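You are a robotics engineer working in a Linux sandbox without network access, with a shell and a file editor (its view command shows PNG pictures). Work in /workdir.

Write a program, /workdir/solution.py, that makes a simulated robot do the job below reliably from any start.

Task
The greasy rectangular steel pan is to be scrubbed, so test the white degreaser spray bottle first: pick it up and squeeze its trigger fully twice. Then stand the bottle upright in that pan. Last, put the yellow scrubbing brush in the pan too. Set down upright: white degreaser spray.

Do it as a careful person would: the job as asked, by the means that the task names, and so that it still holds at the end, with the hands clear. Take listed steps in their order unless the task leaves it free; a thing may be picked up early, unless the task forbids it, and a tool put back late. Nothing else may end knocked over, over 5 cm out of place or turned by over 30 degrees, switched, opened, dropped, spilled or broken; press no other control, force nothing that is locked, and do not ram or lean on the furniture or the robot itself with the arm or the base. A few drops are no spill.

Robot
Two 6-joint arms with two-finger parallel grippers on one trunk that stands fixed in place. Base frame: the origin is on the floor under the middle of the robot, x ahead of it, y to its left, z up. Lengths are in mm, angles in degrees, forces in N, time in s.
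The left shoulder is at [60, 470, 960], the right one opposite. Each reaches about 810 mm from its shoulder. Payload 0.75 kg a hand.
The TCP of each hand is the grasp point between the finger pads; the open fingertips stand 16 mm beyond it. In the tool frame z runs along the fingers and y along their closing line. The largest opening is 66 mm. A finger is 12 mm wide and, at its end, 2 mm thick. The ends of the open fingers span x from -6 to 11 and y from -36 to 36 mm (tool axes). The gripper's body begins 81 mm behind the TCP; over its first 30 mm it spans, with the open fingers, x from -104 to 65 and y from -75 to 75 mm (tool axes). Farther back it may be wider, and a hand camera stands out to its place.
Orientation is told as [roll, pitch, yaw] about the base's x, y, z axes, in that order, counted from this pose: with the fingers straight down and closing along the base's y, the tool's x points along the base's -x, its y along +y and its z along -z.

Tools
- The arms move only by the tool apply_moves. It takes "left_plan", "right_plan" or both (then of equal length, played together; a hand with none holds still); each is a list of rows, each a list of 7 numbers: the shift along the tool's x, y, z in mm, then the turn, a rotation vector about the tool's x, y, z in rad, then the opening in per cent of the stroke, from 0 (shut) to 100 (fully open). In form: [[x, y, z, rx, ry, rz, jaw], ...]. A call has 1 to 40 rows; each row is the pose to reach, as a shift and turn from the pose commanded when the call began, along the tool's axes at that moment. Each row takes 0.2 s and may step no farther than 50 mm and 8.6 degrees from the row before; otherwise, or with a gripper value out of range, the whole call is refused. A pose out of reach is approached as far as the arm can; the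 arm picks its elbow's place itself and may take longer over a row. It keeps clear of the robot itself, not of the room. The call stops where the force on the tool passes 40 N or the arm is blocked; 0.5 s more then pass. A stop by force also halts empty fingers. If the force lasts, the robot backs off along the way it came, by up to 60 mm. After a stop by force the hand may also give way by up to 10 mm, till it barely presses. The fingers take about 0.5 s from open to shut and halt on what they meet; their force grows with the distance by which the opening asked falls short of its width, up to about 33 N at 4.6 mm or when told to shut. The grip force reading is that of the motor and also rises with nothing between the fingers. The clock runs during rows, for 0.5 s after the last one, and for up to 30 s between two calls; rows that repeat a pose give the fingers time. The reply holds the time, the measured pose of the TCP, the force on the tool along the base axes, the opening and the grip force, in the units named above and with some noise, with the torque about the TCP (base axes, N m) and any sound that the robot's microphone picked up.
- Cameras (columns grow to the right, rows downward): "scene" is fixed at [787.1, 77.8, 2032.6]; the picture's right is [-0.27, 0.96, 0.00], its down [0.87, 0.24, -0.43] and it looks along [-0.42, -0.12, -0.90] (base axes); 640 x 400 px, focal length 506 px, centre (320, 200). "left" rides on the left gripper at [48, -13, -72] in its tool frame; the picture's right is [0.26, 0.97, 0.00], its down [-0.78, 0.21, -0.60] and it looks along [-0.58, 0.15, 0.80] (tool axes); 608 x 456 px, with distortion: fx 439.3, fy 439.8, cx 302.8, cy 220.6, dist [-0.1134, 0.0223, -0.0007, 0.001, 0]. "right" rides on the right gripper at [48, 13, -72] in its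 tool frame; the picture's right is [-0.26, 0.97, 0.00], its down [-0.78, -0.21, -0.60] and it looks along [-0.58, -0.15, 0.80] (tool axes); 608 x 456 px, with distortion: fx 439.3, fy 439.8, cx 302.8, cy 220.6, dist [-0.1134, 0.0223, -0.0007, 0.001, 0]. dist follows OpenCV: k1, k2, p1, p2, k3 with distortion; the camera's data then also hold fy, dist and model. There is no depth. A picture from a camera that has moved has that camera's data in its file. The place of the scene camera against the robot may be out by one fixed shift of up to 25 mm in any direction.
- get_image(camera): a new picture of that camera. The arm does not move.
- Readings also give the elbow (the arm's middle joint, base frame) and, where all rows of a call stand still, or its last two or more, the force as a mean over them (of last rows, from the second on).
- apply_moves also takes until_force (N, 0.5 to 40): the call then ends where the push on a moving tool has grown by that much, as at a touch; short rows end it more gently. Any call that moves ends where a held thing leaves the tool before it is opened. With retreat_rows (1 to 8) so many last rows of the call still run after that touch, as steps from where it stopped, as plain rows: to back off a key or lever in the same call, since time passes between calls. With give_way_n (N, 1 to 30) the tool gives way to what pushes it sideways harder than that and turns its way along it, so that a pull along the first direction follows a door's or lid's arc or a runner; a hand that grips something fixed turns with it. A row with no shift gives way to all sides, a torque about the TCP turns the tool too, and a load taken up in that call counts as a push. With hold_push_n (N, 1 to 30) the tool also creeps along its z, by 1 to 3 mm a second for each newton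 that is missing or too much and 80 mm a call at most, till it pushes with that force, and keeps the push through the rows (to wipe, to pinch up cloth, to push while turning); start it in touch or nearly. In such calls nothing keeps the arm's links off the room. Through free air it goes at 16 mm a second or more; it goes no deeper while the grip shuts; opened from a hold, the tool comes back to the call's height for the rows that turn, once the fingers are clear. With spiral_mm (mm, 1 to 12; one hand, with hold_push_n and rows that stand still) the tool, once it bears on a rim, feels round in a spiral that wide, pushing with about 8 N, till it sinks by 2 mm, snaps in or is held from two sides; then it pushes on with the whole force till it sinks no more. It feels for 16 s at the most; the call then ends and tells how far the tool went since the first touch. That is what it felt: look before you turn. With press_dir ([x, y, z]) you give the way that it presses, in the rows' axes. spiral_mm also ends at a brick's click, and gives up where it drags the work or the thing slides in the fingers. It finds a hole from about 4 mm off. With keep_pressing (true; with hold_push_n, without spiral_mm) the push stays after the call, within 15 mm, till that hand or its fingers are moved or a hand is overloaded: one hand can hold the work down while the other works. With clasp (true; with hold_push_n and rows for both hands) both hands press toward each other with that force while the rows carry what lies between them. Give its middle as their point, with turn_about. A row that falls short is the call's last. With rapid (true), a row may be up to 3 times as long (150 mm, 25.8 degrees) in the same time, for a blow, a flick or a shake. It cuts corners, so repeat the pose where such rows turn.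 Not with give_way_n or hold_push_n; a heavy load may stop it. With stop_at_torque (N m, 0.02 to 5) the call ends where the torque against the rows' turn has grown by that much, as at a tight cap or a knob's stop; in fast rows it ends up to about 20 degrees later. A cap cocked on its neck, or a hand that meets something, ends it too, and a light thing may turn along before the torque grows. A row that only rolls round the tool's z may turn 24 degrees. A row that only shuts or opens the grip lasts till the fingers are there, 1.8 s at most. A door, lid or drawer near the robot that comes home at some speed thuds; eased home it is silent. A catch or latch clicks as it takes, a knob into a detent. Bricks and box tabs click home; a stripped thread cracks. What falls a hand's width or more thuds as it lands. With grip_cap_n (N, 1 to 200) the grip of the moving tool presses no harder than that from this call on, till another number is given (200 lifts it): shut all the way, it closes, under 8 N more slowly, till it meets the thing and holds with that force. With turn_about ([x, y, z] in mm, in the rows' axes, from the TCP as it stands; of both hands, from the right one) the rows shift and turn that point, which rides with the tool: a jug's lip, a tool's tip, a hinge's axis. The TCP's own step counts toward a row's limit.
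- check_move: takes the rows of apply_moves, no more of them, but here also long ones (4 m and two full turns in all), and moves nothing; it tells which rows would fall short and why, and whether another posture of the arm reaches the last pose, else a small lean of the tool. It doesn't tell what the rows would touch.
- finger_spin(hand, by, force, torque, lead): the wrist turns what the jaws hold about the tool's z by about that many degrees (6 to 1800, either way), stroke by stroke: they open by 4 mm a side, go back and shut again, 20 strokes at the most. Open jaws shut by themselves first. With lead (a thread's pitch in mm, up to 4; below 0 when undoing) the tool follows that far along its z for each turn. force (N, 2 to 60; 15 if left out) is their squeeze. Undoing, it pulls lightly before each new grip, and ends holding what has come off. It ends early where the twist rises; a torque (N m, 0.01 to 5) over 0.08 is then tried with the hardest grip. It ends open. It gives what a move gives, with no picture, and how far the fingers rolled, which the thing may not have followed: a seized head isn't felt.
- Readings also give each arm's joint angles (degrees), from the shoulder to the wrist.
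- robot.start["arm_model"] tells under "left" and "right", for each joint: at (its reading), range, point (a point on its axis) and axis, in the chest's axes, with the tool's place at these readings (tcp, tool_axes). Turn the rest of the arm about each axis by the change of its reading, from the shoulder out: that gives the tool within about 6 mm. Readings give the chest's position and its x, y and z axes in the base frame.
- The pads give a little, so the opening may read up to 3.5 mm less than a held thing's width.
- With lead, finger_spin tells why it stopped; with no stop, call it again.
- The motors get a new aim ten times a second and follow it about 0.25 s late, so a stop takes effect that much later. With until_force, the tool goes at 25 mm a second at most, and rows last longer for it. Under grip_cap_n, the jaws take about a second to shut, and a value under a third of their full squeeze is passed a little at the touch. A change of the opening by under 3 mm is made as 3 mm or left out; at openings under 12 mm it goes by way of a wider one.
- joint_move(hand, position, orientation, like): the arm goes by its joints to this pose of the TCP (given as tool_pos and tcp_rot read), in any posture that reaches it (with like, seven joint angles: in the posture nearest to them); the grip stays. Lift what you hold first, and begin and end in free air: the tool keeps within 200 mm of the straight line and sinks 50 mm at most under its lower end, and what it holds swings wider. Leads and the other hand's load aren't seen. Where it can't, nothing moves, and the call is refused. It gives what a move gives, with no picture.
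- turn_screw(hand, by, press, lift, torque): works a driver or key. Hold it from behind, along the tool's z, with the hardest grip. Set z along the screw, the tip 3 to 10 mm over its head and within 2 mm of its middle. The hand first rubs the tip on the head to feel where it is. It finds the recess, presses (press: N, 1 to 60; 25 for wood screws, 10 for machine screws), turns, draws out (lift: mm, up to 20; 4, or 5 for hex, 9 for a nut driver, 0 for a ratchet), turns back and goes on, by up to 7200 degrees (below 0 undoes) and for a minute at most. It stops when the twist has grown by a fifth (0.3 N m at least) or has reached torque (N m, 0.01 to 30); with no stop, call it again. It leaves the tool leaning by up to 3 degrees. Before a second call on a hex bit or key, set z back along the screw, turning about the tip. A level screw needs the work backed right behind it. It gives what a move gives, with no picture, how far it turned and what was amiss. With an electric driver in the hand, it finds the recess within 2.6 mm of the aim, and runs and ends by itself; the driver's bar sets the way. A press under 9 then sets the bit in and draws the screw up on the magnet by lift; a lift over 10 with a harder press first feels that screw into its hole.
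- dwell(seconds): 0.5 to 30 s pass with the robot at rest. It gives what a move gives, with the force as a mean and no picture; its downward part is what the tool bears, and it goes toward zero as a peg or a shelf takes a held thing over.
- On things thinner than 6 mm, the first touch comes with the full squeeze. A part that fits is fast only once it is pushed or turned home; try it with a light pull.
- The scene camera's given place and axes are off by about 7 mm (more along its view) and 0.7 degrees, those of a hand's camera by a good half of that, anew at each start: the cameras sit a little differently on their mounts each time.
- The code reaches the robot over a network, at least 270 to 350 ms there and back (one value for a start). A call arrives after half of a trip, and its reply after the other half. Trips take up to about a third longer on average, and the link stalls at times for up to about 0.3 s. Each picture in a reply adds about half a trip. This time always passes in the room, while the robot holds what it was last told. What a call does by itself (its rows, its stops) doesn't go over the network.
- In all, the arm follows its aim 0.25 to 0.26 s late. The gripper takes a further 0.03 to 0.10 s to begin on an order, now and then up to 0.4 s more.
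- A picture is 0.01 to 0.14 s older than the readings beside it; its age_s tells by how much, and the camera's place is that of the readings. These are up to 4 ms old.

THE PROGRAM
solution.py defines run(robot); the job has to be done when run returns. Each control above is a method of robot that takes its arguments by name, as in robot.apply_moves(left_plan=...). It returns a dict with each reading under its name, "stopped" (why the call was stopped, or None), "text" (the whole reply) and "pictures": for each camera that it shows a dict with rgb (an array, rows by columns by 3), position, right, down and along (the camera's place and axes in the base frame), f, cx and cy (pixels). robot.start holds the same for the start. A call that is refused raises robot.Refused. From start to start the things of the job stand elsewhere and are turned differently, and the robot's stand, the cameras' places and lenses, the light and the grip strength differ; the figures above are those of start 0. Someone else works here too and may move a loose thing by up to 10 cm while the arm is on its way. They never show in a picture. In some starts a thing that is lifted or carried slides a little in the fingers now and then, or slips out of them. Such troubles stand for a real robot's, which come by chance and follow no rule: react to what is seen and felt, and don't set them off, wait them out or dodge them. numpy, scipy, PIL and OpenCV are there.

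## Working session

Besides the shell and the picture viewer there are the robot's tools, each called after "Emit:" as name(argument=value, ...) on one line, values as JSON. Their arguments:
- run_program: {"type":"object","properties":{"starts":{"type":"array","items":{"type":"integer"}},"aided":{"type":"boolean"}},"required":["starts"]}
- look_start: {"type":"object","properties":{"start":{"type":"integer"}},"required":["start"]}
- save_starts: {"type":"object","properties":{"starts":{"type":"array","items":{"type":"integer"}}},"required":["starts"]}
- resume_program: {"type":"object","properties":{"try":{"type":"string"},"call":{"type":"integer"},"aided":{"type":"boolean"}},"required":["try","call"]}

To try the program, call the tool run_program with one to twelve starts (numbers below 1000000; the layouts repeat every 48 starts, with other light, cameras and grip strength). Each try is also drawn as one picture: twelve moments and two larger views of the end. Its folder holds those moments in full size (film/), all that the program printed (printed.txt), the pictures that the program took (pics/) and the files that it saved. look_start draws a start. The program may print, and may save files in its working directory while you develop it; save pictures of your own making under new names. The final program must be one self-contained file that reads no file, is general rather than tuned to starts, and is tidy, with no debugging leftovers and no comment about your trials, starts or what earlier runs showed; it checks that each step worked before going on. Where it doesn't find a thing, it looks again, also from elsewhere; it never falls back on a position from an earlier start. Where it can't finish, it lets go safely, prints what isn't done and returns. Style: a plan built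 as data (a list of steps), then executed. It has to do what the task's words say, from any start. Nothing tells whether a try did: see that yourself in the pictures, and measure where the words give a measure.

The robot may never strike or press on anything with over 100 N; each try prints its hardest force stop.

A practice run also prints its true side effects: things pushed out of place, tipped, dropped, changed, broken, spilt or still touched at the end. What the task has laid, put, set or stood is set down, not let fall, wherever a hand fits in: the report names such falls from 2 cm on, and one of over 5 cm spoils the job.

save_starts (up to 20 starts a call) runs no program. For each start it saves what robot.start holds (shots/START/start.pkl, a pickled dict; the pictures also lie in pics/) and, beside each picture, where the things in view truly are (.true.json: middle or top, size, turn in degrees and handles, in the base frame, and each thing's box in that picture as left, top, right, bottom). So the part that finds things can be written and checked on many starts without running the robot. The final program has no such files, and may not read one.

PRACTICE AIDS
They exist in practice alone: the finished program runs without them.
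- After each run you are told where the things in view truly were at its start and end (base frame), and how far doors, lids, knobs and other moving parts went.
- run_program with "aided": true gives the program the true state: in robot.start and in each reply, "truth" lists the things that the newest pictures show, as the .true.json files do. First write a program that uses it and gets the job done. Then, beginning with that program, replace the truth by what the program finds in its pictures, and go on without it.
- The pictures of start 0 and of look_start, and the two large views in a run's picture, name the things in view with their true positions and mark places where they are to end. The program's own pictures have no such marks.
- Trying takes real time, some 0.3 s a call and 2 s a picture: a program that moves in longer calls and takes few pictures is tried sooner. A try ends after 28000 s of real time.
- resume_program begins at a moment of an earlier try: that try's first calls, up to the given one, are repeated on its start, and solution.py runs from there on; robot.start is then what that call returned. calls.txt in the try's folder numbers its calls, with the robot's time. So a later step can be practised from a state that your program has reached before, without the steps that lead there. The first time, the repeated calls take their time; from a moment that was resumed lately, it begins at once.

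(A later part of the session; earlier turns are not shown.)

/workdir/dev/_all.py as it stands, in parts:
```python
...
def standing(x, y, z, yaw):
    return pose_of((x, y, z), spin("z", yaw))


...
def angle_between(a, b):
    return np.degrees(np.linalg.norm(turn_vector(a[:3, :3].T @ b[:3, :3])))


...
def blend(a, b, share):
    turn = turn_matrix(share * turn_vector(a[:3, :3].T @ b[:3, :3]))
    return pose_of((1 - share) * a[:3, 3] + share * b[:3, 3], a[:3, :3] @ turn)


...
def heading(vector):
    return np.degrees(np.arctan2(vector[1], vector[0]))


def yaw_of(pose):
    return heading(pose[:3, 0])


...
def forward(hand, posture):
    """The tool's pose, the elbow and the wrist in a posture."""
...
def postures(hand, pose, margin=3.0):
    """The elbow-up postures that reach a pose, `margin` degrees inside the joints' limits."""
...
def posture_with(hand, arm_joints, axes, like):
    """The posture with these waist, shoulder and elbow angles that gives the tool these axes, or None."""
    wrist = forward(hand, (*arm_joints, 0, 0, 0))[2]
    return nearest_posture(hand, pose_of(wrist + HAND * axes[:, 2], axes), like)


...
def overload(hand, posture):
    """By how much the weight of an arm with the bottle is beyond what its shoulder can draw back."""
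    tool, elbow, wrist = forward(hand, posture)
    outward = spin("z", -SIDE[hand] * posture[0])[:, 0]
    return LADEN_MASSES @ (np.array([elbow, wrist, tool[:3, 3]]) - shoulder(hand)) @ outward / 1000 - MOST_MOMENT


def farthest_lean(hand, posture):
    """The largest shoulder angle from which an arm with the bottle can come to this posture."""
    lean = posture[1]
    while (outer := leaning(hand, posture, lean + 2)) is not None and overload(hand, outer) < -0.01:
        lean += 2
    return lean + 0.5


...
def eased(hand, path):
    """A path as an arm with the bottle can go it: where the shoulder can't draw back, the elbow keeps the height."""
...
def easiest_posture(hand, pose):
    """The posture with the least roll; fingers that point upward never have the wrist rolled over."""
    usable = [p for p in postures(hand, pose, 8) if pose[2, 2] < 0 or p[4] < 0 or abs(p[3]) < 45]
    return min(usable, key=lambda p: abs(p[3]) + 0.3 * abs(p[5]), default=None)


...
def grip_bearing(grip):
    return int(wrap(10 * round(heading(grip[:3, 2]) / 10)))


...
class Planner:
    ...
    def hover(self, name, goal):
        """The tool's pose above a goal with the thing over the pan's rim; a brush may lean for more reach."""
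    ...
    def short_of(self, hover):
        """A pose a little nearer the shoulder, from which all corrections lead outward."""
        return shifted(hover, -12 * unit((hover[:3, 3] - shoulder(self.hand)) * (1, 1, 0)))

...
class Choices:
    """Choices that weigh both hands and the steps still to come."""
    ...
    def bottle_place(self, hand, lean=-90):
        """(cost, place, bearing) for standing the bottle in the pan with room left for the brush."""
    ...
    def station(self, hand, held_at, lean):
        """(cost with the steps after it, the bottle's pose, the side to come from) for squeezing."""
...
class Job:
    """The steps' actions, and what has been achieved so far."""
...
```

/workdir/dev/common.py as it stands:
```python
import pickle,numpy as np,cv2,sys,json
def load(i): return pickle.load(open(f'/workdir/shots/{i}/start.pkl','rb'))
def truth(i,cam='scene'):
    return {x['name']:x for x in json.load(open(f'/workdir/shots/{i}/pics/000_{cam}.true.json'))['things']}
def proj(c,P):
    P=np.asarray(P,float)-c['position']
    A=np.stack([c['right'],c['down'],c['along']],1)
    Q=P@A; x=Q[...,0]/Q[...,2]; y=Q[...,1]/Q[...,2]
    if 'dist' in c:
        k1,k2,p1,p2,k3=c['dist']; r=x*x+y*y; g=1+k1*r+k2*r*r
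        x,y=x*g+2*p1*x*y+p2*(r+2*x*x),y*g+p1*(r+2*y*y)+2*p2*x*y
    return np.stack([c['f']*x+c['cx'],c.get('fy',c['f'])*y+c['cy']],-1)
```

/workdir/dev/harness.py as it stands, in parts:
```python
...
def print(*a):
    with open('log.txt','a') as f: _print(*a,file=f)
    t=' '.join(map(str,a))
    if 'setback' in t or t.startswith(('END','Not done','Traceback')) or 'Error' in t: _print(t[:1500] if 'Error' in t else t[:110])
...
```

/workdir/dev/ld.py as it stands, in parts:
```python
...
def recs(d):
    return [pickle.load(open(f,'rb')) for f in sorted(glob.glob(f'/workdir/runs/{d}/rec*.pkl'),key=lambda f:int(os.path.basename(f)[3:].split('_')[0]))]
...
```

```bash
cd /workdir/dev; cat src/d_vision.py
```

```text
# ---------------------------------------------------------------- vision
# A thing is found by laying its shape's outline over the edges of a picture: a search over
# places and turns first, then a least-squares fit of the pose.

DIRECTIONS = 16
UNSEEN = 0.25


@dataclass
class Sighting:
    pose: np.ndarray
    score: float        # how well the outline lies on edges, 0 to 1
    seen: float         # share of the outline that is in view
    colour: float       # how well the inside has the thing's colour, 0 to 1

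    @property
    def worth(self):
        return self.seen * self.score + (1 - self.seen) * 0.5 + 0.3 * (self.colour - 1)


def sample(image, pixels):
    grid = np.asarray(pixels, np.float32).reshape(len(pixels), -1, 2)
    values = cv2.remap(image, grid, None, cv2.INTER_LINEAR, borderMode=cv2.BORDER_CONSTANT)
    return values.reshape(np.shape(pixels)[:-1] + image.shape[2:])


class View:
    """A picture, freed of distortion and colour cast, with its camera."""

    def __init__(self, picture, camera=None):
        rgb = np.asarray(picture["rgb"], np.float32)
        self.f, self.centre = picture["f"], np.array([picture["cx"], picture["cy"]], float)
        self.camera = self.camera_of(picture) if camera is None else camera
        self.open = np.ones(rgb.shape[:2], np.float32)
        if picture.get("dist") is not None:
            lens = np.array([[self.f, 0, self.centre[0]], [0, picture.get("fy", self.f), self.centre[1]], [0, 0, 1]])
            self.centre = self.centre + 20
            ideal = np.array([[self.f, 0, self.centre[0]], [0, self.f, self.centre[1]], [0, 0, 1]])
            maps = cv2.initUndistortRectifyMap(lens, np.asarray(picture["dist"], float), None, ideal,
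                                               (rgb.shape[1] + 40, rgb.shape[0] + 40), cv2.CV_32FC1)
            rgb = cv2.remap(rgb, *maps, cv2.INTER_LINEAR, borderMode=cv2.BORDER_REPLICATE)
            self.open = cv2.remap(self.open, *maps, cv2.INTER_NEAREST)
        self.open = cv2.erode(self.open, np.ones((5, 5)), borderValue=0)
        some = rgb[::4, ::4].reshape(-1, 3)
        brightest = np.maximum(np.percentile(some, 99, axis=0), 205)
        self.glare = cv2.erode((cv2.blur(rgb, (2, 2)) > brightest - 7).all(2).astype(np.float32), np.ones((3, 3)))
        high, low = some.max(1), some.min(1)
        grey = some[(high > 70) & (high < 245) & (high - low < 0.33 * high)]
        if len(grey) > 200:
            rgb = rgb / np.median(grey / grey.mean(1, keepdims=True), axis=0).astype(np.float32)
        self.rgb = rgb
        self.channels = {}

    @staticmethod
    def camera_of(picture):
        axes = np.stack([picture[name] for name in ("right", "down", "along")], axis=1)
        return pose_of(picture["position"], Rotation.from_matrix(axes).as_matrix())

    def project(self, points):
        local = apply(inverse(self.camera), points)
        return self.centre + self.f * local[..., :2] / np.maximum(local[..., 2:], 1.0)

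    def ray(self, pixel):
        return self.camera[:3, :3] @ np.append((pixel - self.centre) / self.f, 1.0)

    def at_height(self, pixel, z):
        ray = self.ray(pixel)
        return self.camera[:3, 3] + ray * (z - self.camera[2, 3]) / ray[2]

    def hulls(self, parts, pose):
        """For each part in front of the camera: the corners on its outline, and their pixels."""
        to_camera = inverse(self.camera) @ pose
        for part in parts:
            local = apply(to_camera, part)
            ahead = local[:, 2] > 0.3 * np.hypot(local[:, 0], local[:, 1]) + 5
            if ahead.sum() >= 3:
                pixels = self.centre + self.f * local[ahead, :2] / local[ahead, 2:]
                order = cv2.convexHull(pixels.astype(np.float32), returnPoints=False)[:, 0]
                if len(order) >= 3:
                    yield part[ahead][order], pixels[order]

    def hide(self, parts, pose, margin):
        """Leaves what lies behind these parts out of all fits."""
        for _, pixels in self.hulls(parts, pose):
            corners = np.round(pixels).astype(np.int32)
            cv2.fillConvexPoly(self.open, corners, 0.0)
            cv2.polylines(self.open, [corners], True, 0.0, 2 * margin)

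    def telling(self, look):
        """Where an edge of such a thing would show: a white one's doesn't in glare."""
        return self.open * (1 - self.glare) if look.colour == "white" else self.open

    def outline(self, parts, pose, count):
        """About `count` points on the outline: in the thing's frame, as pixels, and their normals."""
        hulls = list(self.hulls(parts, pose))
        if not hulls:
            return np.zeros((0, 3)), np.zeros((0, 2)), np.zeros((0, 2))
        sides = [np.roll(pixels, -1, axis=0) - pixels for _, pixels in hulls]
        corners, starts = (np.concatenate(x) for x in zip(*hulls))
        ends = np.concatenate([np.roll(c, -1, axis=0) for c, _ in hulls])
        first = np.cumsum([0] + [len(s) for s in sides[:-1]])
        sides = np.concatenate(sides)
        normals = unit(sides[:, ::-1] * (1, -1))
        away = np.linalg.norm(starts + sides / 2 - self.centre, axis=1) / self.f
        lengths = np.linalg.norm(sides, axis=1) * (away < 2) + 1e-6
        reached = np.cumsum(lengths)
        count = int(count * (2 if len(hulls) > 1 else 1))
        marks = (np.arange(count) + 0.5) * reached[-1] / count
        side = np.searchsorted(reached, marks)
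        share = 1 - ((reached[side] - marks) / lengths[side])[:, None]
        points = corners[side] + share * (ends[side] - corners[side])
        pixels = self.project(apply(pose, points))
        beyond = (pixels + 1.5 * normals[side]) @ normals.T - (starts * normals).sum(1)
        free = (np.maximum.reduceat(beyond, first, axis=1) > 0).all(1)
        return points[free], pixels[free], normals[side][free]

    def channel(self, colour):
        """The gradient of a measure that is high inside such a thing, and its colour's likeness."""
        if colour not in self.channels:
            red, green, blue = cv2.split(cv2.GaussianBlur(self.rgb, (0, 0), 0.8))
            high, low = np.maximum(np.maximum(red, green), blue), np.minimum(np.minimum(red, green), blue)
            if colour == "white":
                measure = (low + (red + green + blue) / 3) / 8
                likeness = np.clip((low - 50) / 70, 0, 1) * np.clip(2.2 - 8 * (high - low) / (high + 1), 0, 1)
            elif colour == "yellow":
                likeness = (np.minimum(red, green) - blue - 1.2 * np.maximum(abs(red - green) - 0.2 * high, 0)
                            - 2 * np.maximum(green - red, 0)) / (high + 25)
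                measure, likeness = 30 * np.clip(likeness, 0.05, 0.4), np.clip(5 * likeness - 0.5, 0, 1)
            elif colour == "brown":
                measure = -14 * np.log(blue + 25)
                likeness = np.clip(8 * (np.minimum(green, red) - blue) / (high + 10), 0, 1) * (red > 1.05 * green)
            else:
                measure, likeness = -14 * np.log(high + 25), np.clip((130 - high) / 50, 0, 1)
            gradient = np.dstack([cv2.Sobel(measure, cv2.CV_32F, *order) / 8 for order in ((1, 0), (0, 1))])
            ramp = (cv2.GaussianBlur(gradient, (0, 0), 3) * gradient).sum(2) / ((gradient ** 2).sum(2) + 1e-6)
            gradient *= np.clip(1.25 * (1 - ramp), 0, 1)[..., None]
            self.channels[colour] = gradient, cv2.blur(likeness.astype(np.float32), (3, 3))
        return self.channels[colour]

    @staticmethod
    def edge_worth(gradient, normals, reverse):
        """Strength and likeness (0 to 1) of an outline with these normals, given the gradients."""
        inward = -(gradient[..., 0] * normals[..., 0] + gradient[..., 1] * normals[..., 1])
        aligned = (inward ** 2 / (gradient[..., 0] ** 2 + gradient[..., 1] ** 2 + 0.02)) ** 2
        worth = aligned * np.where(inward > 0, np.float32(1), np.float32(reverse))
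        return np.abs(inward) * worth, np.tanh(np.abs(inward) / 0.7) * worth

    def search(self, look, poses, reach, stride):
        """Slides each pose's outline by up to `reach` pixels; gives (worth, pose, shift), best first."""
        gradient, likeness = self.channel(look.colour)
        steps = int(reach // stride)
        rim = 2 * steps + 2
        maps, telling = [], self.telling(look)
        for angle in np.arange(DIRECTIONS) * 2 * np.pi / DIRECTIONS:
            worth = self.edge_worth(gradient, np.float32([np.cos(angle), np.sin(angle)]), look.reverse)[1]
            worth = cv2.dilate(cv2.blur(worth, (2, 2)), np.ones((stride + 1, stride + 1)))
            maps.append(np.where(telling > 0, cv2.blur(worth, (stride + 1, stride + 1)), UNSEEN))
        maps.append(np.where(self.open > 0, likeness, 0.7))
        maps = [np.pad(m[::stride, ::stride], rim, constant_values=UNSEEN if i < DIRECTIONS else 0.7)
                for i, m in enumerate(maps)]
        limit = np.array(maps[0].shape[::-1]) - steps - 1

        def slide(pixels, layers):
            total = np.zeros((2 * steps + 1, 2 * steps + 1), np.float32)
            for (u, v), layer in zip(np.clip(np.round(pixels / stride).astype(int) + rim, steps, limit), layers):
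                total += maps[layer][v - steps:v + steps + 1, u - steps:u + steps + 1]
            return total / len(pixels)

        found = []
        for pose in poses:
            _, pixels, normals = self.outline(look.parts, pose, 110)
            if len(pixels):
                layers = np.round(np.arctan2(normals[:, 1], normals[:, 0]) * DIRECTIONS / (2 * np.pi)).astype(int)
                total = slide(pixels, layers % DIRECTIONS)
                total += 0.3 * slide(self.project(apply(pose, look.inside)), itertools.repeat(DIRECTIONS))
                v, u = np.unravel_index(total.argmax(), total.shape)
                found.append((total[v, u], pose, (np.array([u, v]) - steps) * stride))
        return sorted(found, key=lambda f: -f[0])

    def fit(self, look, pose, slack, reaches=(8, 5, 3, 3)):
        """Draws the pose onto the nearest edges. slack: expected error along and about x, y, z."""
        gradient, likeness = self.channel(look.colour)
        spread = np.concatenate([slack[:3], np.radians(slack[3:])])
        moved, telling = np.zeros(6), self.telling(look)
        for reach in reaches:
            points, pixels, normals = self.outline(look.parts, pose, 260)
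            shown = sample(telling, pixels) > 0.99 if len(pixels) else np.zeros(0, bool)
            if shown.sum() < 12:
                return Sighting(pose, 0.0, 0.0, 0.0)
            points, pixels, normals = apply(pose, points[shown]), pixels[shown], normals[shown]
            offsets = np.linspace(-reach, reach, 4 * reach + 1)
            across = sample(gradient, pixels[:, None] + offsets[:, None] * normals[:, None])
            strength, worth = self.edge_worth(across, normals[:, None], look.reverse)
            peak = np.zeros(strength.shape, bool)
            peak[:, 1:-1] = (strength[:, 1:-1] >= strength[:, :-2]) & (strength[:, 1:-1] > strength[:, 2:])
            best = (peak * worth * strength ** 0.3 * np.exp(-(offsets / reach) ** 2)).argmax(1)
            rows = np.arange(len(best))
            gaps, trust = offsets[best], (worth * peak)[rows, best]
            middle = apply(pose, look.middle)
            nudges = [np.broadcast_to(e, points.shape) for e in np.eye(3)]
            nudges += [np.cross(e, points - middle) for e in np.eye(3)]
            slopes = np.stack([((self.project(points + 1e-3 * n) - pixels) * normals).sum(1) / 1e-3
                               for n in nudges], axis=1)
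            step = np.zeros(6)
            for width in np.linspace(0.6 * reach, 0.25 * reach, 5):
                weights = 0.1 * trust / (1 + ((gaps - slopes @ step) / width) ** 2) ** 2
                step = np.linalg.solve(slopes.T @ (weights[:, None] * slopes) + np.diag(spread ** -2.0),
                                       slopes.T @ (weights * gaps) - moved / spread ** 2)
            moved += step
            pose = shifted(turned(pose, turn_matrix(step[3:]), middle), step[:3])
        near = np.abs(offsets - (slopes @ step)[:, None]) <= 1.3
        inside = self.project(apply(pose, look.inside))
        clear = sample(self.open, inside) > 0.99
        colour = sample(likeness, inside[clear]).mean() if clear.any() else 0.7
        return Sighting(pose, float((worth * near * peak).max(1).mean()), float(shown.mean()), float(colour))


def slid_on_level(view, look, pose, shift):
    """The pose moved on its level so that it shows `shift` pixels away."""
    middle = apply(pose, look.middle)
    return shifted(pose, view.at_height(view.project(middle) + shift, middle[2]) - middle)


def best_of(sightings):
    return max(sightings, key=lambda s: s.worth, default=None)


WORK_AREA = np.array([[200.0, -600.0], [800.0, 500.0]])
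ON_LEVEL = np.array([30, 30, 25, 0.3, 0.3, 20.0])


def colour_patches(view, look, z, least_area):
    """Middles, on the level z, of the larger patches of a thing's colour in the work area."""
    mask = cv2.morphologyEx((view.channel(look.colour)[1] > 0.5).astype(np.uint8), cv2.MORPH_OPEN, np.ones((3, 3)))
    _, _, stats, middles = cv2.connectedComponentsWithStats(mask)
    scale = (view.camera[2, 3] - z) / view.f
    places = [view.at_height(middle, z) for middle, stat in zip(middles[1:], stats[1:])
              if stat[cv2.CC_STAT_AREA] * scale ** 2 > least_area]
    return [p for p in places if (p[:2] > WORK_AREA[0]).all() and (p[:2] < WORK_AREA[1]).all()]


def likeliest(view, look, poses, reach, stride, count):
    """The best few results of a search, as poses, with only a few at one place."""
    kept = []
    for _, pose, shift in view.search(look, poses, reach, stride):
        pose = slid_on_level(view, look, pose, shift)
        if len(kept) < count and sum(1 + (angle_between(pose, k) < 25) for k in kept if distance(pose, k) < 40) < 3:
            kept.append(pose)
    return kept


def find_among(view, look, poses, reach, count):
    """The best fit near one of some poses, after a coarse and a fine search."""
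    rough = likeliest(view, look, poses, reach, 2, count)
    poses = [shifted(pose @ standing(0, 0, 0, yaw), up * UP) for pose in rough for yaw in range(-8, 9, 4)
             for up in ((-20, 0, 20) if look is PAN else (0,))]
    return best_of(view.fit(look, pose, ON_LEVEL, (4, 3, 3)) for pose in likeliest(view, look, poses, 14, 1, 8))


def area_cells(size):
    return [(x, y) for x in np.arange(WORK_AREA[0, 0] + size / 2, WORK_AREA[1, 0], size)
            for y in np.arange(WORK_AREA[0, 1] + size / 2, WORK_AREA[1, 1], size)]


def find_pan(view):
    poses = [standing(x, y, COUNTER, yaw) for x, y in area_cells(200) for yaw in range(0, 180, 8)]
    return find_among(view, PAN, poses, 56, 4)


def find_brush(view):
    poses = [standing(x, y, COUNTER, yaw) for x, y, _ in colour_patches(view, BRUSH, COUNTER + 55, 1200)
             for yaw in range(0, 360, 10)]
    return find_among(view, BRUSH, poses, 24, 8)


def find_bottle(view):
    cells = [standing(x, y, COUNTER, 0) for x, y in area_cells(100)]
    likely = [cell for _, cell, _ in view.search(PLAIN_BOTTLE, cells, 28, 2)[:16]]
    poses = [cell @ standing(0, 0, 0, yaw) for cell in likely for yaw in range(0, 360, 15)]
    return find_among(view, BOTTLE, poses, 28, 40)


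def find_near(view, look, expected, yaws, slack, tilts=(0,)):
    """Looks in a hand camera's picture for a thing within about `slack` mm of where it is expected."""
    middle = apply(expected, look.middle)
    sight = middle - view.camera[:3, 3]
    span = np.linalg.norm(sight)
    depths = np.linspace(-slack, slack, 2 * int(round(slack / span / 0.07)) + 1) if slack > 0.035 * span else [0]
    poses = [shifted(turned(expected @ standing(0, 0, 0, yaw), turn_matrix(np.radians(tilt) * unit(sight)), middle),
                     depth * unit(sight)) for yaw in yaws for depth in depths for tilt in tilts]
    sightings = []
    for _, pose, shift in view.search(look, poses, min(view.f * (slack / span + 0.09), 200), 4)[:8]:
        middle = apply(pose, look.middle)
        depth = apply(inverse(view.camera), middle)[2]
        place = view.camera[:3, 3] + depth * view.ray(view.project(middle) + shift)
        sightings.append(view.fit(look, shifted(pose, place - middle), np.array([15, 15, 15, 4, 4, 15.0]),
                                  (12, 8, 5, 3, 3)))
    return best_of(sightings)


def find_from_afar(view, look):
    """Searches all of the work area that a hand's camera has in view."""
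    cells = [standing(x, y, COUNTER, 0) for x, y in area_cells(200)]
    found = [find_near(view, look, cell, range(0, 360, 20), 80) for cell in cells
             if (np.abs(view.project(apply(cell, look.middle)) - view.centre) < view.centre + 40).all()]
    return best_of(s for s in found if s and s.seen > 0.6 and s.colour > 0.45 and abs(s.pose[2, 3] - COUNTER) < 50)


def collar_slope(view, pose):
    """How steeply a hand's camera looks up at the dark underside of the held bottle's collar, or None."""
    camera = apply(inverse(pose), view.camera[:3, 3])
    toward = unit(camera * (1, 1, 0))
    angles = np.radians(heading(toward) + np.arange(-72, 73, 8))
    shifts = np.array(list(itertools.product(np.arange(-15.0, 29), range(-4, 5, 2), np.arange(-50.0, 10))))
    shifts = shifts @ np.array([toward, np.cross(UP, toward), UP])
    grey = np.log(cv2.GaussianBlur(view.rgb.mean(2), (0, 0), 1.2) + 10)

    def shade(radius, z):
        arc = np.stack([radius * np.cos(angles), radius * np.sin(angles), np.full(len(angles), z)], axis=1)
        return sample(grey, view.project(apply(pose, arc + shifts[:, None])))

    underside, side = shade(COLLAR_RADIUS - 0.8, COLLAR), shade(COLLAR_RADIUS, COLLAR + 1.5)
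    neck = np.maximum(shade(COLLAR_RADIUS, COLLAR - 7), shade(COLLAR_RADIUS, COLLAR - 10))
    worth = np.tanh((side - underside) / 0.4).mean(1) + np.tanh((neck - underside)[:, 6:-6] / 0.4).mean(1)
    sight = COLLAR_RADIUS * toward + COLLAR * UP + shifts[worth.argmax()] - camera
    return -sight[2] / (sight @ toward) if worth.max() > 1.1 else None
```

```bash
cd /workdir/dev; cat harness.py mk.sh ld.py mkres.py x1.py t_plan.py
```

```text
# ======== dev harness ========
import pickle as _pk, time as _time, traceback as _tb, functools as _ft
np.set_printoptions(suppress=True,precision=1,linewidth=220)
_N={'pan':'steam pan','bottle':'white degreaser spray','brush':'scrubbing brush'}
class _D: truth={}; n=0; calls=0; job=None; trig=None; fresh=set()
_print=print
def print(*a):
    with open('log.txt','a') as f: _print(*a,file=f)
    t=' '.join(map(str,a))
    if 'setback' in t or t.startswith(('END','Not done','Traceback')) or 'Error' in t: _print(t[:1500] if 'Error' in t else t[:110])
def _tp(t):
    if 'degreaser' in t['name']:
        return standing(*t['centre'][:2],t['foot_top_z'][0],t['yaw']+180)@pose_of((-6.5,0,0))
    return standing(*t['centre'][:2],t['foot_top_z'][0],t['yaw'])
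def _ts(name):
    t=_D.truth.get(_N[name])
    if not t: return '?'
    P=_tp(t); s=f"true {P[:3,3]} yaw {yaw_of(P):.0f} tilt {t.get('tilt')}"
    if name!='pan' and _N['pan'] in _D.truth:
        L=inverse(_tp(_D.truth[_N['pan']]))@P
        if (abs(L[:2,3])<PAN_OUTSIDE).all(): s+=f" inpan {L[:3,3]}"
    return s
def _take(rep):
    tr=rep.get('truth')
    if tr:
        for t in (tr['things'] if isinstance(tr,dict) else tr): _D.truth[t['name']]=t
def _log(*a): print(f"   [{_D.calls} t{_D.job.rig.readings.get('time_s',0):.0f}]",*a)
_call=Rig.call
def _c(self,name,**k):
    real=self.robot
    class P:
        Refused=real.Refused
        def __getattr__(s,n):
            def f(**kk):
                _D.calls+=1; rep=getattr(real,n)(**kk); _take(rep)
                with open('calls.pkl','ab') as fh: _pk.dump((_D.calls,n,kk,{a:b for a,b in rep.items() if a not in('pictures','truth','arm_model')},{h:(a.held,a.lead,a.sense) for h,a in self.arms.items()}),fh)
                extra=[l for l in rep["text"].split("\n") if l.strip() and not l.startswith(("left_","right_","chest","time","left joints","right joints","truth","pictures","taken","stops so far"))]
                if extra: _log("TEXT",n,[e[:160] for e in extra])
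                return rep
            return f
    self.robot=P()
    try: return _call(self,name,**k)
    finally: self.robot=real
Rig.call=_c
_pic=Rig.picture
def _p(self,cam):
    p=_pic(self,cam); _D.n+=1; room=_D.job.room
    q=dict(p); q['rgb']=cv2.imencode('.png',np.asarray(p['rgb'],np.uint8))[1]
    _D.rec={"pic":q,"cam":cam,"call":_D.calls,"read":{k:v for k,v in self.readings.items() if k not in("pictures","arm_model")},"truth":dict(_D.truth),
      "mount":{h:a.mount for h,a in self.arms.items()},"held":{h:(a.held,a.grip) for h,a in self.arms.items()},"poses":dict(room.poses),"biases":dict(room.biases),"camera_error":room.camera_error,"fits":[]}
    _D.recname=f"rec{_D.n:02d}_{cam}.pkl"; _save(); return p
def _save(): _pk.dump(_D.rec,open(_D.recname,'wb'))
Rig.picture=_p
_fn=find_near
def find_near(view,look,expected,*a,**k):
    s=_fn(view,look,expected,*a,**k); name=next((n for n in LOOK if LOOK[n] is look),'?')
    _D.rec['fits'].append((name,expected,None if s is None else s.pose,a)); _save()
    if s is None: _log(f"#{_D.n} {name} none")
    else:
        arm=_D.job.rig.arms[_D.rec['cam']]; L=inverse(s.pose)@arm.pose
        _log(f"#{_D.n} {_D.rec['cam'][0]} {name} sc {s.score:.2f} seen {s.seen:.2f} col {s.colour:.2f} d",apply(s.pose,look.middle)-apply(expected,look.middle),f"dyaw {wrap(yaw_of(s.pose)-yaw_of(expected)):.0f} tilt {tilt_of(s.pose):.1f} tcp",L[:3,3])
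    return s
def _wrap(cls,name,after,before=None):
    f=getattr(cls,name)
    def g(self,*a,**k):
        if before: before(self,*a,**k)
        r=f(self,*a,**k); after(self,r,*a,**k); return r
    setattr(cls,name,g)
def _surv(room,r,*a,**k):
    out=[]
    for n in SOLID:
        t=_D.truth.get(_N[n])
        if n in room.poses: out.append(f"{n} {room.poses[n][:3,3].round()} {yaw_of(room.poses[n]):.0f}"+(f" err {(room.poses[n]-_tp(t))[:2,3]}" if t else ""))
        elif not room.rig.holding(n): out.append(n+" MISSING")
    _log(f"#{_D.n} survey",*out)
_wrap(Room,'survey',_surv)
_wrap(Room,'check_over_pan',lambda room,h,arm:_log("over pan",h and f"sc {h.score:.2f} seen {h.seen:.2f}","bias",room.bias(arm.hand),"believed",(inverse(room.poses['pan'])@room.scene_pose(arm.held))[:3,3],_ts(arm.held)))
def _peek(name):
    if AIDED_PEEK and _D.truth: _D.job.rig.picture('scene'); return _ts(name)
    return ''
_wrap(Skills,'pick',lambda sk,r,arm,name,grip:_log("picked",arm.hand,name,"open",arm.opening,"grip",arm.grip[:3,3],"bias",sk.room.bias(arm.hand),_peek(name)),lambda sk,arm,name,grip:_log("pick",arm.hand,name,f"bearing {heading(grip[:3,2]):.0f} dip {-np.degrees(np.arcsin(grip[2,2])):.0f}"))
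_wrap(Skills,'touch_down',lambda sk,r,arm,goal:_log(f"touch {r:.1f} xy",(arm.pose-goal)[:2,3],"open",arm.opening,_peek(arm.held)))
_wrap(Skills,'carry',lambda sk,r,arm,goal:_log("carried to",arm.load_pose[:3,3],f"yaw {yaw_of(arm.load_pose):.0f} err {distance(arm.load_pose,goal):.1f} open",arm.opening,"q",arm.posture.round()))
def _jaw(arm,r,opening,rows=2):
    if opening==0 and _D.job.rig.other(arm).held=='bottle':
        _log("SHUT",arm.opening,_peek('bottle'),"trigger",_D.truth.get('degreaser trigger',{}).get('now'))
_wrap(Arm,'set_jaw',_jaw)
_wrap(Skills,'measure_slide',lambda sk,r,arm:r and (_log('SLIDE',r,'grip',arm.grip[:3,3],'open',arm.opening,_peek('bottle')),_print('slide',round(r))))
_wrap(Arm,'calibrate',lambda arm,r,p:r<0.7 and print("   calibrate",arm.hand,round(r,2)))
_wrap(Skills,'route',lambda sk,r,arm,*a:len(r)>1 and _log("route",arm.hand,len(r),"legs"))
_ji=Job.__init__
def _i(self,robot): _D.job=self; _take(robot.start); _ji(self,robot)
Job.__init__=_i
_run=run
def run(robot):
    try: _run(robot)
    except Exception: print(_tb.format_exc()[-1500:])
    print("END calls",_D.calls,"pics",_D.n,"t",_D.job.rig.readings.get('time_s'),"cpu",round(_time.process_time()))
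AIDED_PEEK=True
#!/bin/bash
cd /workdir/dev; if [ "$1" = final ]; then cat src/*.py > ../solution.py; else cat src/*.py harness.py > ../solution.py; fi; python -m pyflakes ../solution.py 2>/dev/null; python -c "import ast;ast.parse(open('/workdir/solution.py').read())"
import glob,pickle,os
src=''.join(open(f).read() for f in sorted(glob.glob('/workdir/dev/src/*.py')))
open('/workdir/dev/_all.py','w').write(src)
from _all import *
from common import load,truth
def rec(d,k): return pickle.load(open(glob.glob(f'/workdir/runs/{d}*/rec{k:02d}_*.pkl')[0],'rb'))
def true_pose(t):
    n=t['name']
    if 'degreaser' in n:
        P=standing(*t['centre'][:2],t['centre'][2]-155,t['yaw']+180); return P@pose_of((-6.5,0,0))
    return standing(*t['centre'][:2],t['foot_top_z'][0],t['yaw'])
def draw(view,items,S=1):
    im=np.clip(view.rgb[:,:,::-1],0,255); im=(im*(0.7+0.3*view.open[...,None])).astype(np.uint8)
    im=cv2.resize(im,None,fx=S,fy=S,interpolation=cv2.INTER_CUBIC)
    for parts,pose in items:
        _,px,_=view.outline(parts,pose,250)
        for u,v in px:
            if abs(u)<3000 and abs(v)<3000: cv2.circle(im,(int((u+.5)*S),int((v+.5)*S)),1 if S>1 else 1,(0,0,255),-1)
    return im

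def calls(d):
    out=[]
    with open(glob.glob(f'/workdir/runs/{d}*/calls.pkl')[0],'rb') as f:
        while True:
            try: out.append(pickle.load(f))
            except EOFError: return out
def recs(d):
    return [pickle.load(open(f,'rb')) for f in sorted(glob.glob(f'/workdir/runs/{d}/rec*.pkl'),key=lambda f:int(os.path.basename(f)[3:].split('_')[0]))]
def picture(r):
    p=dict(r['pic'])
    if np.ndim(p['rgb'])<3: p['rgb']=cv2.imdecode(p['rgb'],1)
    return p
def tcp(r,h):
    return pose_of(r['read'][h+'_tool_pos'],Rotation.from_euler('xyz',r['read'][h+'_tcp_rot'],degrees=True).as_matrix()@FINGERS_DOWN)
def view_of(r):
    p=picture(r); h=r['cam']
    if h=='scene': return View(p,shifted(View.camera_of(p),-(r['camera_error'] or 0)*UP))
    v=View(p,tcp(r,h)@r['mount'][h]); v.hide(finger_parts(r['read'][h+'_opening']),tcp(r,h),8); return v
def grid(ims,n,name='h.png',S=1):
    H=max(i.shape[0] for i in ims); W=max(i.shape[1] for i in ims)
    ims=[np.pad(i,((0,H-i.shape[0]),(0,W-i.shape[1]),(0,0))) for i in ims]; ims+=[ims[0]*0]*(-len(ims)%n)
    g=np.vstack([np.hstack(ims[k:k+n]) for k in range(0,len(ims),n)])
    if os.path.exists(name): os.remove(name)
    cv2.imwrite(name,cv2.resize(g,None,fx=S,fy=S,interpolation=cv2.INTER_AREA if S<1 else cv2.INTER_CUBIC))
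"""mkres.py run call exp.py : solution.py = src + harness + restored state + experiment"""
import sys,base64
from ld import *
d,call,exp=sys.argv[1],int(sys.argv[2]),sys.argv[3]
cs=calls(d); rs=[r for r in recs(d) if r['call']<=call]; r=rs[-1]
c=cs[call-1]; assert c[0]==call
jaw={}
for x in cs[:call]:
    for h in SIDE:
        if h+'_plan' in x[2]: jaw[h]=x[2][h+'_plan'][-1][6]
read={}
for x in cs[:call]: read.update(x[3])
st=dict(arms=c[4],jaw=jaw,mount=r['mount'],held=r['held'],poses=r['poses'],biases=r['biases'],camera_error=r['camera_error'],read=read,fits=r['fits'],truth=r['truth'])
out=open('_all.py').read()+open('harness.py').read()+f'''
import base64
ST=_pk.loads(base64.b64decode({base64.b64encode(pickle.dumps(st))!r}))
def restore(robot):
    class R:
        start={{**ST['read'],**robot.start}}; Refused=robot.Refused
        def __getattr__(s,n): return getattr(robot,n)
    _D.truth.update(ST['truth'])
    job=Job(R())
    for h,a in job.rig.arms.items():
        a.held,a.lead,a.sense=ST['arms'][h]; a.grip=ST['held'][h][1]; a.mount=ST['mount'][h]; a.jaw=ST['jaw'].get(h,100.)
    job.room.poses,job.room.biases,job.room.camera_error=ST['poses'],ST['biases'],ST['camera_error']
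    return job
'''+open(exp).read()
open('../solution.py','w').write(out)
def run(robot):
    job=restore(robot); arm=job.rig.arms['left']; sk=job.skills; side=1
    pose=ST['fits'][-1][2]
    side=1 if apply(inverse(pose),arm.pose[:3,3]-100*arm.pose[:3,2])[1]>0 else -1
    def st(tag):
        job.rig.picture('left'); L=inverse(pose)@arm.pose; t=_D.truth[_N['bottle']]
        _print(tag,arm.opening,'F',arm.reading('grasp_force'),'trig',_D.truth['degreaser trigger']['now'],'tcp',L[:3,3],'yaw',round(-side*heading(L[:3,2])-90),'tilt',t['tilt'],t['yaw'],'#',_D.n)
    for drop,yaw,across,depth in ((7,10,14,11),(11,10,14,11),(11,20,13,11),(14,15,13,11)):
        dn=pose_of((0,0,-drop))
        arm.move(pose@dn@trigger_pose(side,42,11.5,-20),pace=5); pose=sk.sight_again(arm,'bottle',pose,10)
        arm.move(pose@dn@trigger_pose(side,42,11.5,7),pace=5); pose=sk.sight_again(arm,'bottle',pose,10); st(f'--- in {drop}')
        arm.move(pose@dn@trigger_pose(side,yaw,across,depth),pace=5); st(f'seat')
        arm.set_jaw(0,4); st('shut')
        arm.set_jaw(66,3); arm.move(pose@dn@trigger_pose(side,42,11.5,7),pose@dn@trigger_pose(side,42,11.5,-20),pace=5)
        pose=sk.sight_again(arm,'bottle',pose,10)
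from ld import *
import time,sys
np.set_printoptions(suppress=True,precision=1,linewidth=200)
class FakeRobot:
    def __init__(s,i): s.start=load(i)
def make(i):
    rig=Rig(FakeRobot(i)); room=Room(rig); T=truth(i)
    for n,k in(('pan','steam pan'),('bottle','white degreaser spray'),('brush','scrubbing brush')): room.poses[n]=true_pose(T[k])
    return room
def story(room):
    C=Choices(room); P=room.poses['bottle']; out=[]; sq=True; tot=None
    for k in range(4):
        c,h,g=C.bottle_grip({h:P for h in SIDE},sq,10*(k>0)); tot=tot or c
        if h is None: return out+['NO GRIP']
        q=easiest_posture(h,P@g); lean=int(np.ceil(q[1])); gb=grip_bearing(g); out.append(f"{h[0]}pick {lean}{'!' if overload(h,q)>0 else ''}")
        while True:
            use=C.bottle_use(h,gb,lean,sq)
            if use>C.cost_anew(lean):
                c2,P2=C.bottle_stop(h,g,lean,sq)
                if c2<use: P=P2; out.append(f"STOP {P[:2,3]}"); break
                if use==np.inf: return out+['STUCK']
            if sq:
                _,sp,side=C.station(h,gb,lean); q=easiest_posture(h,sp@g); lean=int(np.ceil(q[1])); sq=False
                out.append(f"st {lean}{'!' if overload(h,q)>0 else ''} b{q[4]:.0f} z{sp[2,3]-855:.0f}")
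            else:
                bc,place,bear=C.bottle_place(h,lean); w=C.brush_way(*np.round(place)[:2]); f=C.brush_fetch(w[1],w[2])
                q=easiest_posture(h,C.planners[h].hover('bottle',standing(*place,0)@waist_grip(bear)))
                return [f"{tot:.1f}"]+out+[f"put {q[1]:.0f} b{q[4]:.0f} c{bc-w[0]:.1f} brush {w[0]-f[0]:.1f} {w[1][0]}{w[2]} fetch {f[1][0]} {f[0]:.1f}"]
    return out+['LOOP']
if __name__=='__main__':
  for i in eval(sys.argv[1]):
    room=make(i); t0=time.time(); print(i,*story(room),f"{time.time()-t0:.0f}s",sep=' | ',flush=True)
```

```bash
cd /workdir; for s in 2035 2052; do echo == $s; grep -v TEXT runs/036_start$s/log.txt | cut -c1-220 | head -60; done
```

```text
== 2035
take the hands out of the view
   [0 t0] #0 survey bottle [ 553. -161.  855.] -79 err [ -5.9 -21.3] brush [ 465. -335.  855.] -11 err [ -8.  -18.7] pan [457. 102. 855.] 1 err [ -3.2 -23. ]
find the pan, the bottle and the brush
   [3 t7] #1 survey bottle [ 556. -159.  855.] -79 err [ -2.7 -19.5] brush [ 466. -335.  855.] -11 err [ -6.5 -19.4] pan [458. 108. 855.] -179 err [ -1.8 -17.5]
pick up the bottle
   [3 t7] pick right bottle bearing 80 dip -8
   [3 t7] route right 2 legs
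   [6 t19] #2 survey bottle [ 556. -159.  855.] -79 err [ -2.7 -19.5] brush [ 467. -336.  855.] -11 err [ -6.4 -19.6] pan [458. 107. 855.] -179 err [ -1.8 -17.5]
   [7 t19] #3 r bottle sc 0.88 seen 0.36 col 1.00 d [-9.5 32.7 15.7] dyaw 2 tilt 2.4 tcp [   6.4 -128.5  206.4]
   [9 t22] #4 r bottle sc 0.85 seen 0.42 col 1.00 d [ 0.3  0.6 -1.5] dyaw 0 tilt 2.4 tcp [ -21.6 -128.4  215.7]
   [11 t26] #5 r bottle sc 0.88 seen 0.37 col 1.00 d [ 0.7 -1.6 -2.7] dyaw -0 tilt 2.4 tcp [-15.4 -75.9 219.9]
   [13 t29] #6 r bottle sc 0.88 seen 0.60 col 1.00 d [ 0.3 -0.9 -1.9] dyaw -0 tilt 2.5 tcp [ -8.6 -39.8 217.6]
   [15 t34] #7 r bottle sc 0.79 seen 0.55 col 1.00 d [ 0.2 -0.8 -2.2] dyaw -0 tilt 2.5 tcp [ -0.8   4.4 217.5]
   [21 t41] picked right bottle open 32.0 grip [ -0.5   5.3 216.6] bias [-7.9 30.1  7.4] true [ 577.6 -118.6  908. ] yaw -78 tilt 1
bring the free hand to the trigger
   [21 t41] route right 3 legs
   [28 t76] carried to [327.2 -99.8 922.8] yaw 41 err 2.9 open 32.0 q [  29.   17.   98.   99.   96. -114.]
   [31 t80] #13 l bottle sc 0.55 seen 0.33 col 1.00 d [ 10.4 -11.8   7.1] dyaw -2 tilt 2.9 tcp [100.3 117.8 261.6]
   [33 t83] #14 l bottle sc 0.67 seen 0.29 col 1.00 d [ 0.  -1.6  0.1] dyaw 1 tilt 4.8 tcp [103.8  97.9 269.2]
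   [35 t86] #15 l bottle sc 0.77 seen 0.43 col 1.00 d [-1.   0.   1.6] dyaw 1 tilt 6.9 tcp [ 74.7  59.5 273. ]
   [37 t90] #16 l bottle sc 0.68 seen 0.52 col 1.00 d [-0.5 -0.1  0.7] dyaw 0 tilt 7.1 tcp [ 49.4  37.8 270.2]
   [39 t93] #17 l bottle sc 0.68 seen 0.55 col 1.00 d [-1.1 -0.1 -0.6] dyaw -0 tilt 6.8 tcp [ 31.4  16.4 264. ]
squeeze the trigger fully
   [41 t93] #19 l bottle sc 0.64 seen 0.56 col 1.00 d [ 0.1 -0.1 -0.6] dyaw -0 tilt 6.5 tcp [ 31.4  16.6 264.7]
   [43 t98] #20 l bottle sc 0.59 seen 0.43 col 1.00 d [0.3 0.3 1. ] dyaw 0 tilt 7.0 tcp [ 14.2  -0.8 252.2]
   [46 t110] SHUT 48.7 true [ 334.1 -102.3  927. ] yaw 41 tilt 4 trigger 22.0
squeeze the trigger fully again
   [51 t123] #23 l bottle sc 0.58 seen 0.51 col 1.00 d [ 0.6 -0.2  0.5] dyaw 0 tilt 3.9 tcp [ 29.7  15.7 263.9]
   [53 t126] #24 l bottle sc 0.57 seen 0.46 col 1.00 d [-0.5  0.5 -0. ] dyaw 0 tilt 4.1 tcp [ 16.7  -0.5 257.5]
   [57 t141] SHUT 50.6 true [ 337.1 -106.3  927. ] yaw 41 tilt 2 trigger 22.0
stand the bottle upright in the pan
   [63 t162] #26 survey brush [ 467. -336.  855.] -11 err [ -6.4 -19.6] pan [458. 108. 855.] -179 err [ -1.8 -17.5]
  setback: the right arm finds no free way
   [65 t162] #28 survey brush [ 467. -336.  855.] -11 err [ -6.4 -19.6] pan [458. 107. 855.] -179 err [ -1.8 -17.5]
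stand the bottle upright in the pan
   [66 t162] #29 survey brush [ 467. -336.  855.] -11 err [ -6.4 -19.6] pan [458. 107. 855.] -179 err [ -1.8 -17.5]
  setback: the right arm finds no free way
   [68 t162] #31 survey brush [ 467. -336.  855.] -11 err [ -6.4 -19.6] pan [458. 107. 855.] -179 err [ -1.8 -17.5]
stand the bottle upright in the pan
   [69 t162] #32 survey brush [ 467. -336.  855.] -11 err [ -6.4 -19.6] pan [458. 107. 855.] -179 err [ -1.8 -17.5]
  setback: the right arm finds no free way
   [71 t162] #34 survey brush [ 467. -336.  855.] -11 err [ -6.4 -19.6] pan [458. 107. 855.] -179 err [ -1.8 -17.5]
stand the bottle upright in the pan
   [72 t162] #35 survey brush [ 467. -336.  855.] -11 err [ -6.4 -19.6] pan [458. 107. 855.] -179 err [ -1.8 -17.5]
  setback: the right arm finds no free way
   [74 t162] #37 survey brush [ 467. -336.  855.] -11 err [ -6.4 -19.6] pan [458. 107. 855.] -179 err [ -1.8 -17.5]
stand the bottle upright in the pan
   [75 t162] #38 survey brush [ 467. -336.  855.] -11 err [ -6.4 -19.6] pan [458. 108. 855.] -179 err [ -1.8 -17.5]
  setback: the right arm finds no free way
   [77 t162] #40 survey brush [ 467. -336.  855.] -11 err [ -6.4 -19.6] pan [458. 107. 855.] -179 err [ -1.8 -17.5]
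stand the bottle upright in the pan
   [78 t162] #41 survey brush [ 467. -336.  855.] -11 err [ -6.4 -19.6] pan [458. 107. 855.] -179 err [ -1.8 -17.5]
  setback: the right arm finds no free way
   [80 t162] #43 survey brush [ 467. -336.  855.] -11 err [ -6.4 -19.6] pan [458. 107. 855.] -179 err [ -1.8 -17.5]
stand the bottle upright in the pan
   [81 t162] #44 survey brush [ 467. -336.  855.] -11 err [ -6.4 -19.6] pan [458. 107. 855.] -179 err [ -1.8 -17.5]
  setback: the right arm finds no free way
   [83 t162] #46 survey brush [ 467. -336.  855.] -11 err [ -6.4 -19.6] pan [458. 108. 855.] -179 err [ -1.8 -17.5]
stand the bottle upright in the pan
   [84 t162] #47 survey brush [ 467. -336.  855.] -11 err [ -6.4 -19.6] pan [458. 107. 855.] -179 err [ -1.8 -17.5]
== 2052
take the hands out of the view
   [0 t0] #0 survey bottle [ 709. -166.  855.] 148 err [22.9 26.3] brush [ 459. -161.  855.] -72 err [22.4 28.8] pan [532. 118. 855.] 9 err [23.4 29.1]
find the pan, the bottle and the brush
   [3 t7] #1 survey bottle [ 709. -166.  855.] 148 err [23.  26.4] brush [ 459. -161.  855.] -72 err [22.4 29. ] pan [533. 118. 855.] 9 err [23.5 29.1]
pick up the bottle
   [3 t7] pick right bottle bearing -130 dip -8
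   [9 t19] #2 survey bottle [ 709. -166.  855.] 148 err [22.6 26.3] brush [ 459. -161.  855.] -72 err [22.4 29. ] pan [533. 118. 855.] 9 err [23.5 29.1]
   [10 t19] #3 r bottle sc 0.83 seen 0.37 col 1.00 d [-17.  -40.4   1.7] dyaw -1 tilt 2.7 tcp [ 88.5  60.3 214.4]
   [12 t23] #4 r bottle sc 0.73 seen 0.38 col 1.00 d [-0.8 -0.8 -0.2] dyaw -0 tilt 2.9 tcp [ 84.2  97.9 212.5]
   [14 t26] #5 r bottle sc 0.80 seen 0.49 col 1.00 d [-1.   1.1  0.3] dyaw -1 tilt 3.3 tcp [ 47.2  60.3 216.9]
   [16 t30] #6 r bottle sc 0.81 seen 0.50 col 1.00 d [ 0.   1.1 -0.8] dyaw 1 tilt 3.0 tcp [ 26.4  33.  216.4]
   [18 t35] #7 r bottle sc 0.77 seen 0.52 col 1.00 d [ 0.1  1.  -0. ] dyaw 0 tilt 2.9 tcp [ -2.6  -3.7 215.4]
   [24 t43] picked right bottle open 31.7 grip [ -3.5  -4.2 215.1] bias [-18.6 -37.9   0.9] true [ 705.5 -184.4  911. ] yaw 148 tilt 1
bring the free hand to the trigger
  setback: the right arm finds no free way
   [25 t43] #11 survey brush [ 459. -161.  855.] -72 err [22.4 29. ] pan [533. 118. 855.] 9 err [23.5 29.1]
bring the free hand to the trigger
  setback: the right arm finds no free way
   [26 t43] #12 survey brush [ 459. -161.  855.] -72 err [22.4 29. ] pan [533. 118. 855.] 9 err [23.5 29.1]
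bring the free hand to the trigger
  setback: the right arm finds no free way
   [27 t43] #13 survey brush [ 459. -161.  855.] -72 err [22.4 29. ] pan [533. 118. 855.] 9 err [23.5 29.1]
bring the free hand to the trigger
  setback: the right arm finds no free way
   [28 t43] #14 survey brush [ 459. -161.  855.] -72 err [22.4 29. ] pan [533. 118. 855.] 9 err [23.5 29.1]
bring the free hand to the trigger
  setback: the right arm finds no free way
   [29 t43] #15 survey brush [ 459. -161.  855.] -72 err [22.4 29. ] pan [533. 118. 855.] 9 err [23.5 29.1]
bring the free hand to the trigger
  setback: the right arm finds no free way
   [30 t43] #16 survey brush [ 459. -161.  855.] -72 err [22.4 29. ] pan [533. 118. 855.] 9 err [23.5 29.1]
bring the free hand to the trigger
  setback: the right arm finds no free way
   [31 t43] #17 survey brush [ 459. -161.  855.] -72 err [22.4 29. ] pan [533. 118. 855.] 9 err [23.5 29.1]
bring the free hand to the trigger
  setback: the right arm finds no free way
   [32 t43] #18 survey brush [ 459. -161.  855.] -72 err [22.4 29. ] pan [533. 118. 855.] 9 err [23.6 29.1]
bring the free hand to the trigger
  setback: the right arm finds no free way
   [33 t43] #19 survey brush [ 459. -161.  855.] -72 err [22.4 29. ] pan [533. 118. 855.] 9 err [23.5 29.1]
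  setback: there is no free place on the counter for the bottle
  setback: there is no free place on the counter for the bottle
  setback: there is no free place on the counter for the bottle
  setback: there is no free place on the counter for the bottle
Not done: bring the free hand to the trigger; squeeze the trigger fully; squeeze the trigger fully again; stand the bottle upright in the pan; pick up the brush; put the brush in the pan; take the hands clear and look th
END calls 33 pics 19 t 42.6 cpu 48
```

```bash
cd /workdir/dev; cat > st.py <<'E'
from ld import *
np.set_printoptions(suppress=True,precision=1,linewidth=200)
def job_at(d,k):
    r=recs(d)[k-1]
    class R:
        start=r['read']
    job=Job(R())
    for h,a in job.rig.arms.items():
        a.held,a.grip=r['held'][h]; a.mount=r['mount'][h]
    job.room.poses,job.room.biases,job.room.camera_error=dict(r['poses']),dict(r['biases']),r['camera_error']
    return job
E
cat > t_r.py <<'E'
from st import *
job=job_at('036_start2035',29); arm=job.rig.arms['right']; C=Choices(job.room)
print(arm.posture,arm.lean,overload('right',arm.posture))
c,place,bear=C.bottle_place('right',arm.lean); print(c,place,bear)
pl=C.planners['right']; hov=pl.short_of(pl.hover('bottle',standing(*place,bear-heading(arm.grip[:3,2]))@arm.grip)); g=easiest_posture('right',hov); print(g,postures('right',hov))
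def lp(hand,start,goal):
    first, last = forward(hand, start)[0], forward(hand, goal)[0]
    count = int(max(np.abs(goal - start)[:3].max(), angle_between(first, last)) / 1.5) + 1
    path = [start]
    for share in np.arange(1, count + 1) / count:
        posture = posture_with(hand, (start + share * (goal - start))[:3], blend(first, last, share)[:3, :3], path[-1])
        if posture is None or np.abs(posture - path[-1]).max() > 60: print('break',posture); break
        path.append(posture)
    print(np.array(path)[::3]); print(path[-1]); print(eased(hand,path) is not None)
lp('right',arm.posture,g)
job=job_at('036_start2052',12); arm=job.rig.arms['right']; C=Choices(job.room)
print(arm.posture,arm.lean,overload('right',arm.posture))
c,sp,side=C.station('right',grip_bearing(arm.grip),arm.lean); print(c,sp[:3,3],yaw_of(sp))
g=easiest_posture('right',sp@arm.grip); print(g,farthest_lean('right',g))
lp('right',arm.posture,g)
E
python t_r.py
```

```text
[  29.1   17.8   98.1   99.6   96.4 -114.3] 18 -0.20928486150897063
13.136654883560311 (np.float64(531.9218630655816), np.float64(87.65228703327486), np.float64(866.3890051304445)) 50
[49.8 36.8 49.8 -1.4 -7.   1.8] [array([49.8, 36.8, 49.8, -1.4, -7. ,  1.8])]
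break [49.8 36.8 49.8 -1.4 -7.   1.8]
[[  29.1   17.8   98.1   99.6   96.4 -114.3]
 [  30.4   19.    95.1  102.    90.9 -113.5]
 [  31.7   20.2   92.1  104.1   85.4 -112.9]
 [  33.    21.4   89.1  106.1   79.7 -112.5]
 [  34.3   22.6   86.1  107.9   74.  -112.3]
 [  35.6   23.7   83.   109.6   68.2 -112.3]
 [  36.9   24.9   80.   111.2   62.4 -112.5]
 [  38.2   26.1   77.   112.7   56.5 -113. ]
 [  39.5   27.3   74.   114.3   50.7 -113.6]
 [  40.8   28.5   70.9  115.9   44.8 -114.6]
 [  42.    29.7   67.9  117.7   38.9 -115.9]
 [  43.3   30.8   64.9  119.8   33.  -117.8]
 [  44.6   32.    61.9  122.6   27.1 -120.5]
 [  45.9   33.2   58.8  126.6   21.4 -124.7]
 [  47.2   34.4   55.8  133.4   15.8 -131.8]
 [  48.5   35.6   52.8  146.9   10.6 -145.8]]
[  49.4   36.4   50.8  165.     7.9 -164.3]
True
[ 25.4  34.9  68.2  24.4 -21.7 -21.1] 35 0.22981384356552237
18.99839411084448 [430.  100.  991.9] -140.0
[ 45.7  36.7  50.2 -82.4 -43.7  89.7] 37.2057381459004
[[ 25.4  34.9  68.2  24.4 -21.7 -21.1]
 [ 26.6  35.   67.1  16.8 -19.7 -13.7]
 [ 27.9  35.1  66.    7.8 -18.   -4.8]
 [ 29.1  35.2  64.9  -2.7 -17.    5.6]
 [ 30.4  35.3  63.8 -14.2 -16.5  17. ]
 [ 31.6  35.4  62.7 -25.8 -16.7  28.7]
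 [ 32.8  35.6  61.6 -36.7 -17.5  39.7]
 [ 34.1  35.7  60.5 -46.2 -18.9  49.3]
 [ 35.3  35.8  59.4 -54.2 -20.8  57.5]
 [ 36.6  35.9  58.3 -60.7 -23.   64.3]
 [ 37.8  36.   57.2 -66.  -25.5  69.9]
 [ 39.1  36.1  56.1 -70.2 -28.1  74.5]
 [ 40.3  36.2  55.  -73.6 -30.9  78.3]
 [ 41.6  36.3  53.9 -76.4 -33.7  81.6]
 [ 42.8  36.4  52.8 -78.6 -36.7  84.4]
 [ 44.1  36.6  51.7 -80.5 -39.6  86.8]
 [ 45.3  36.7  50.6 -81.9 -42.7  89. ]]
[ 45.7  36.7  50.2 -82.4 -43.7  89.7]
True
```

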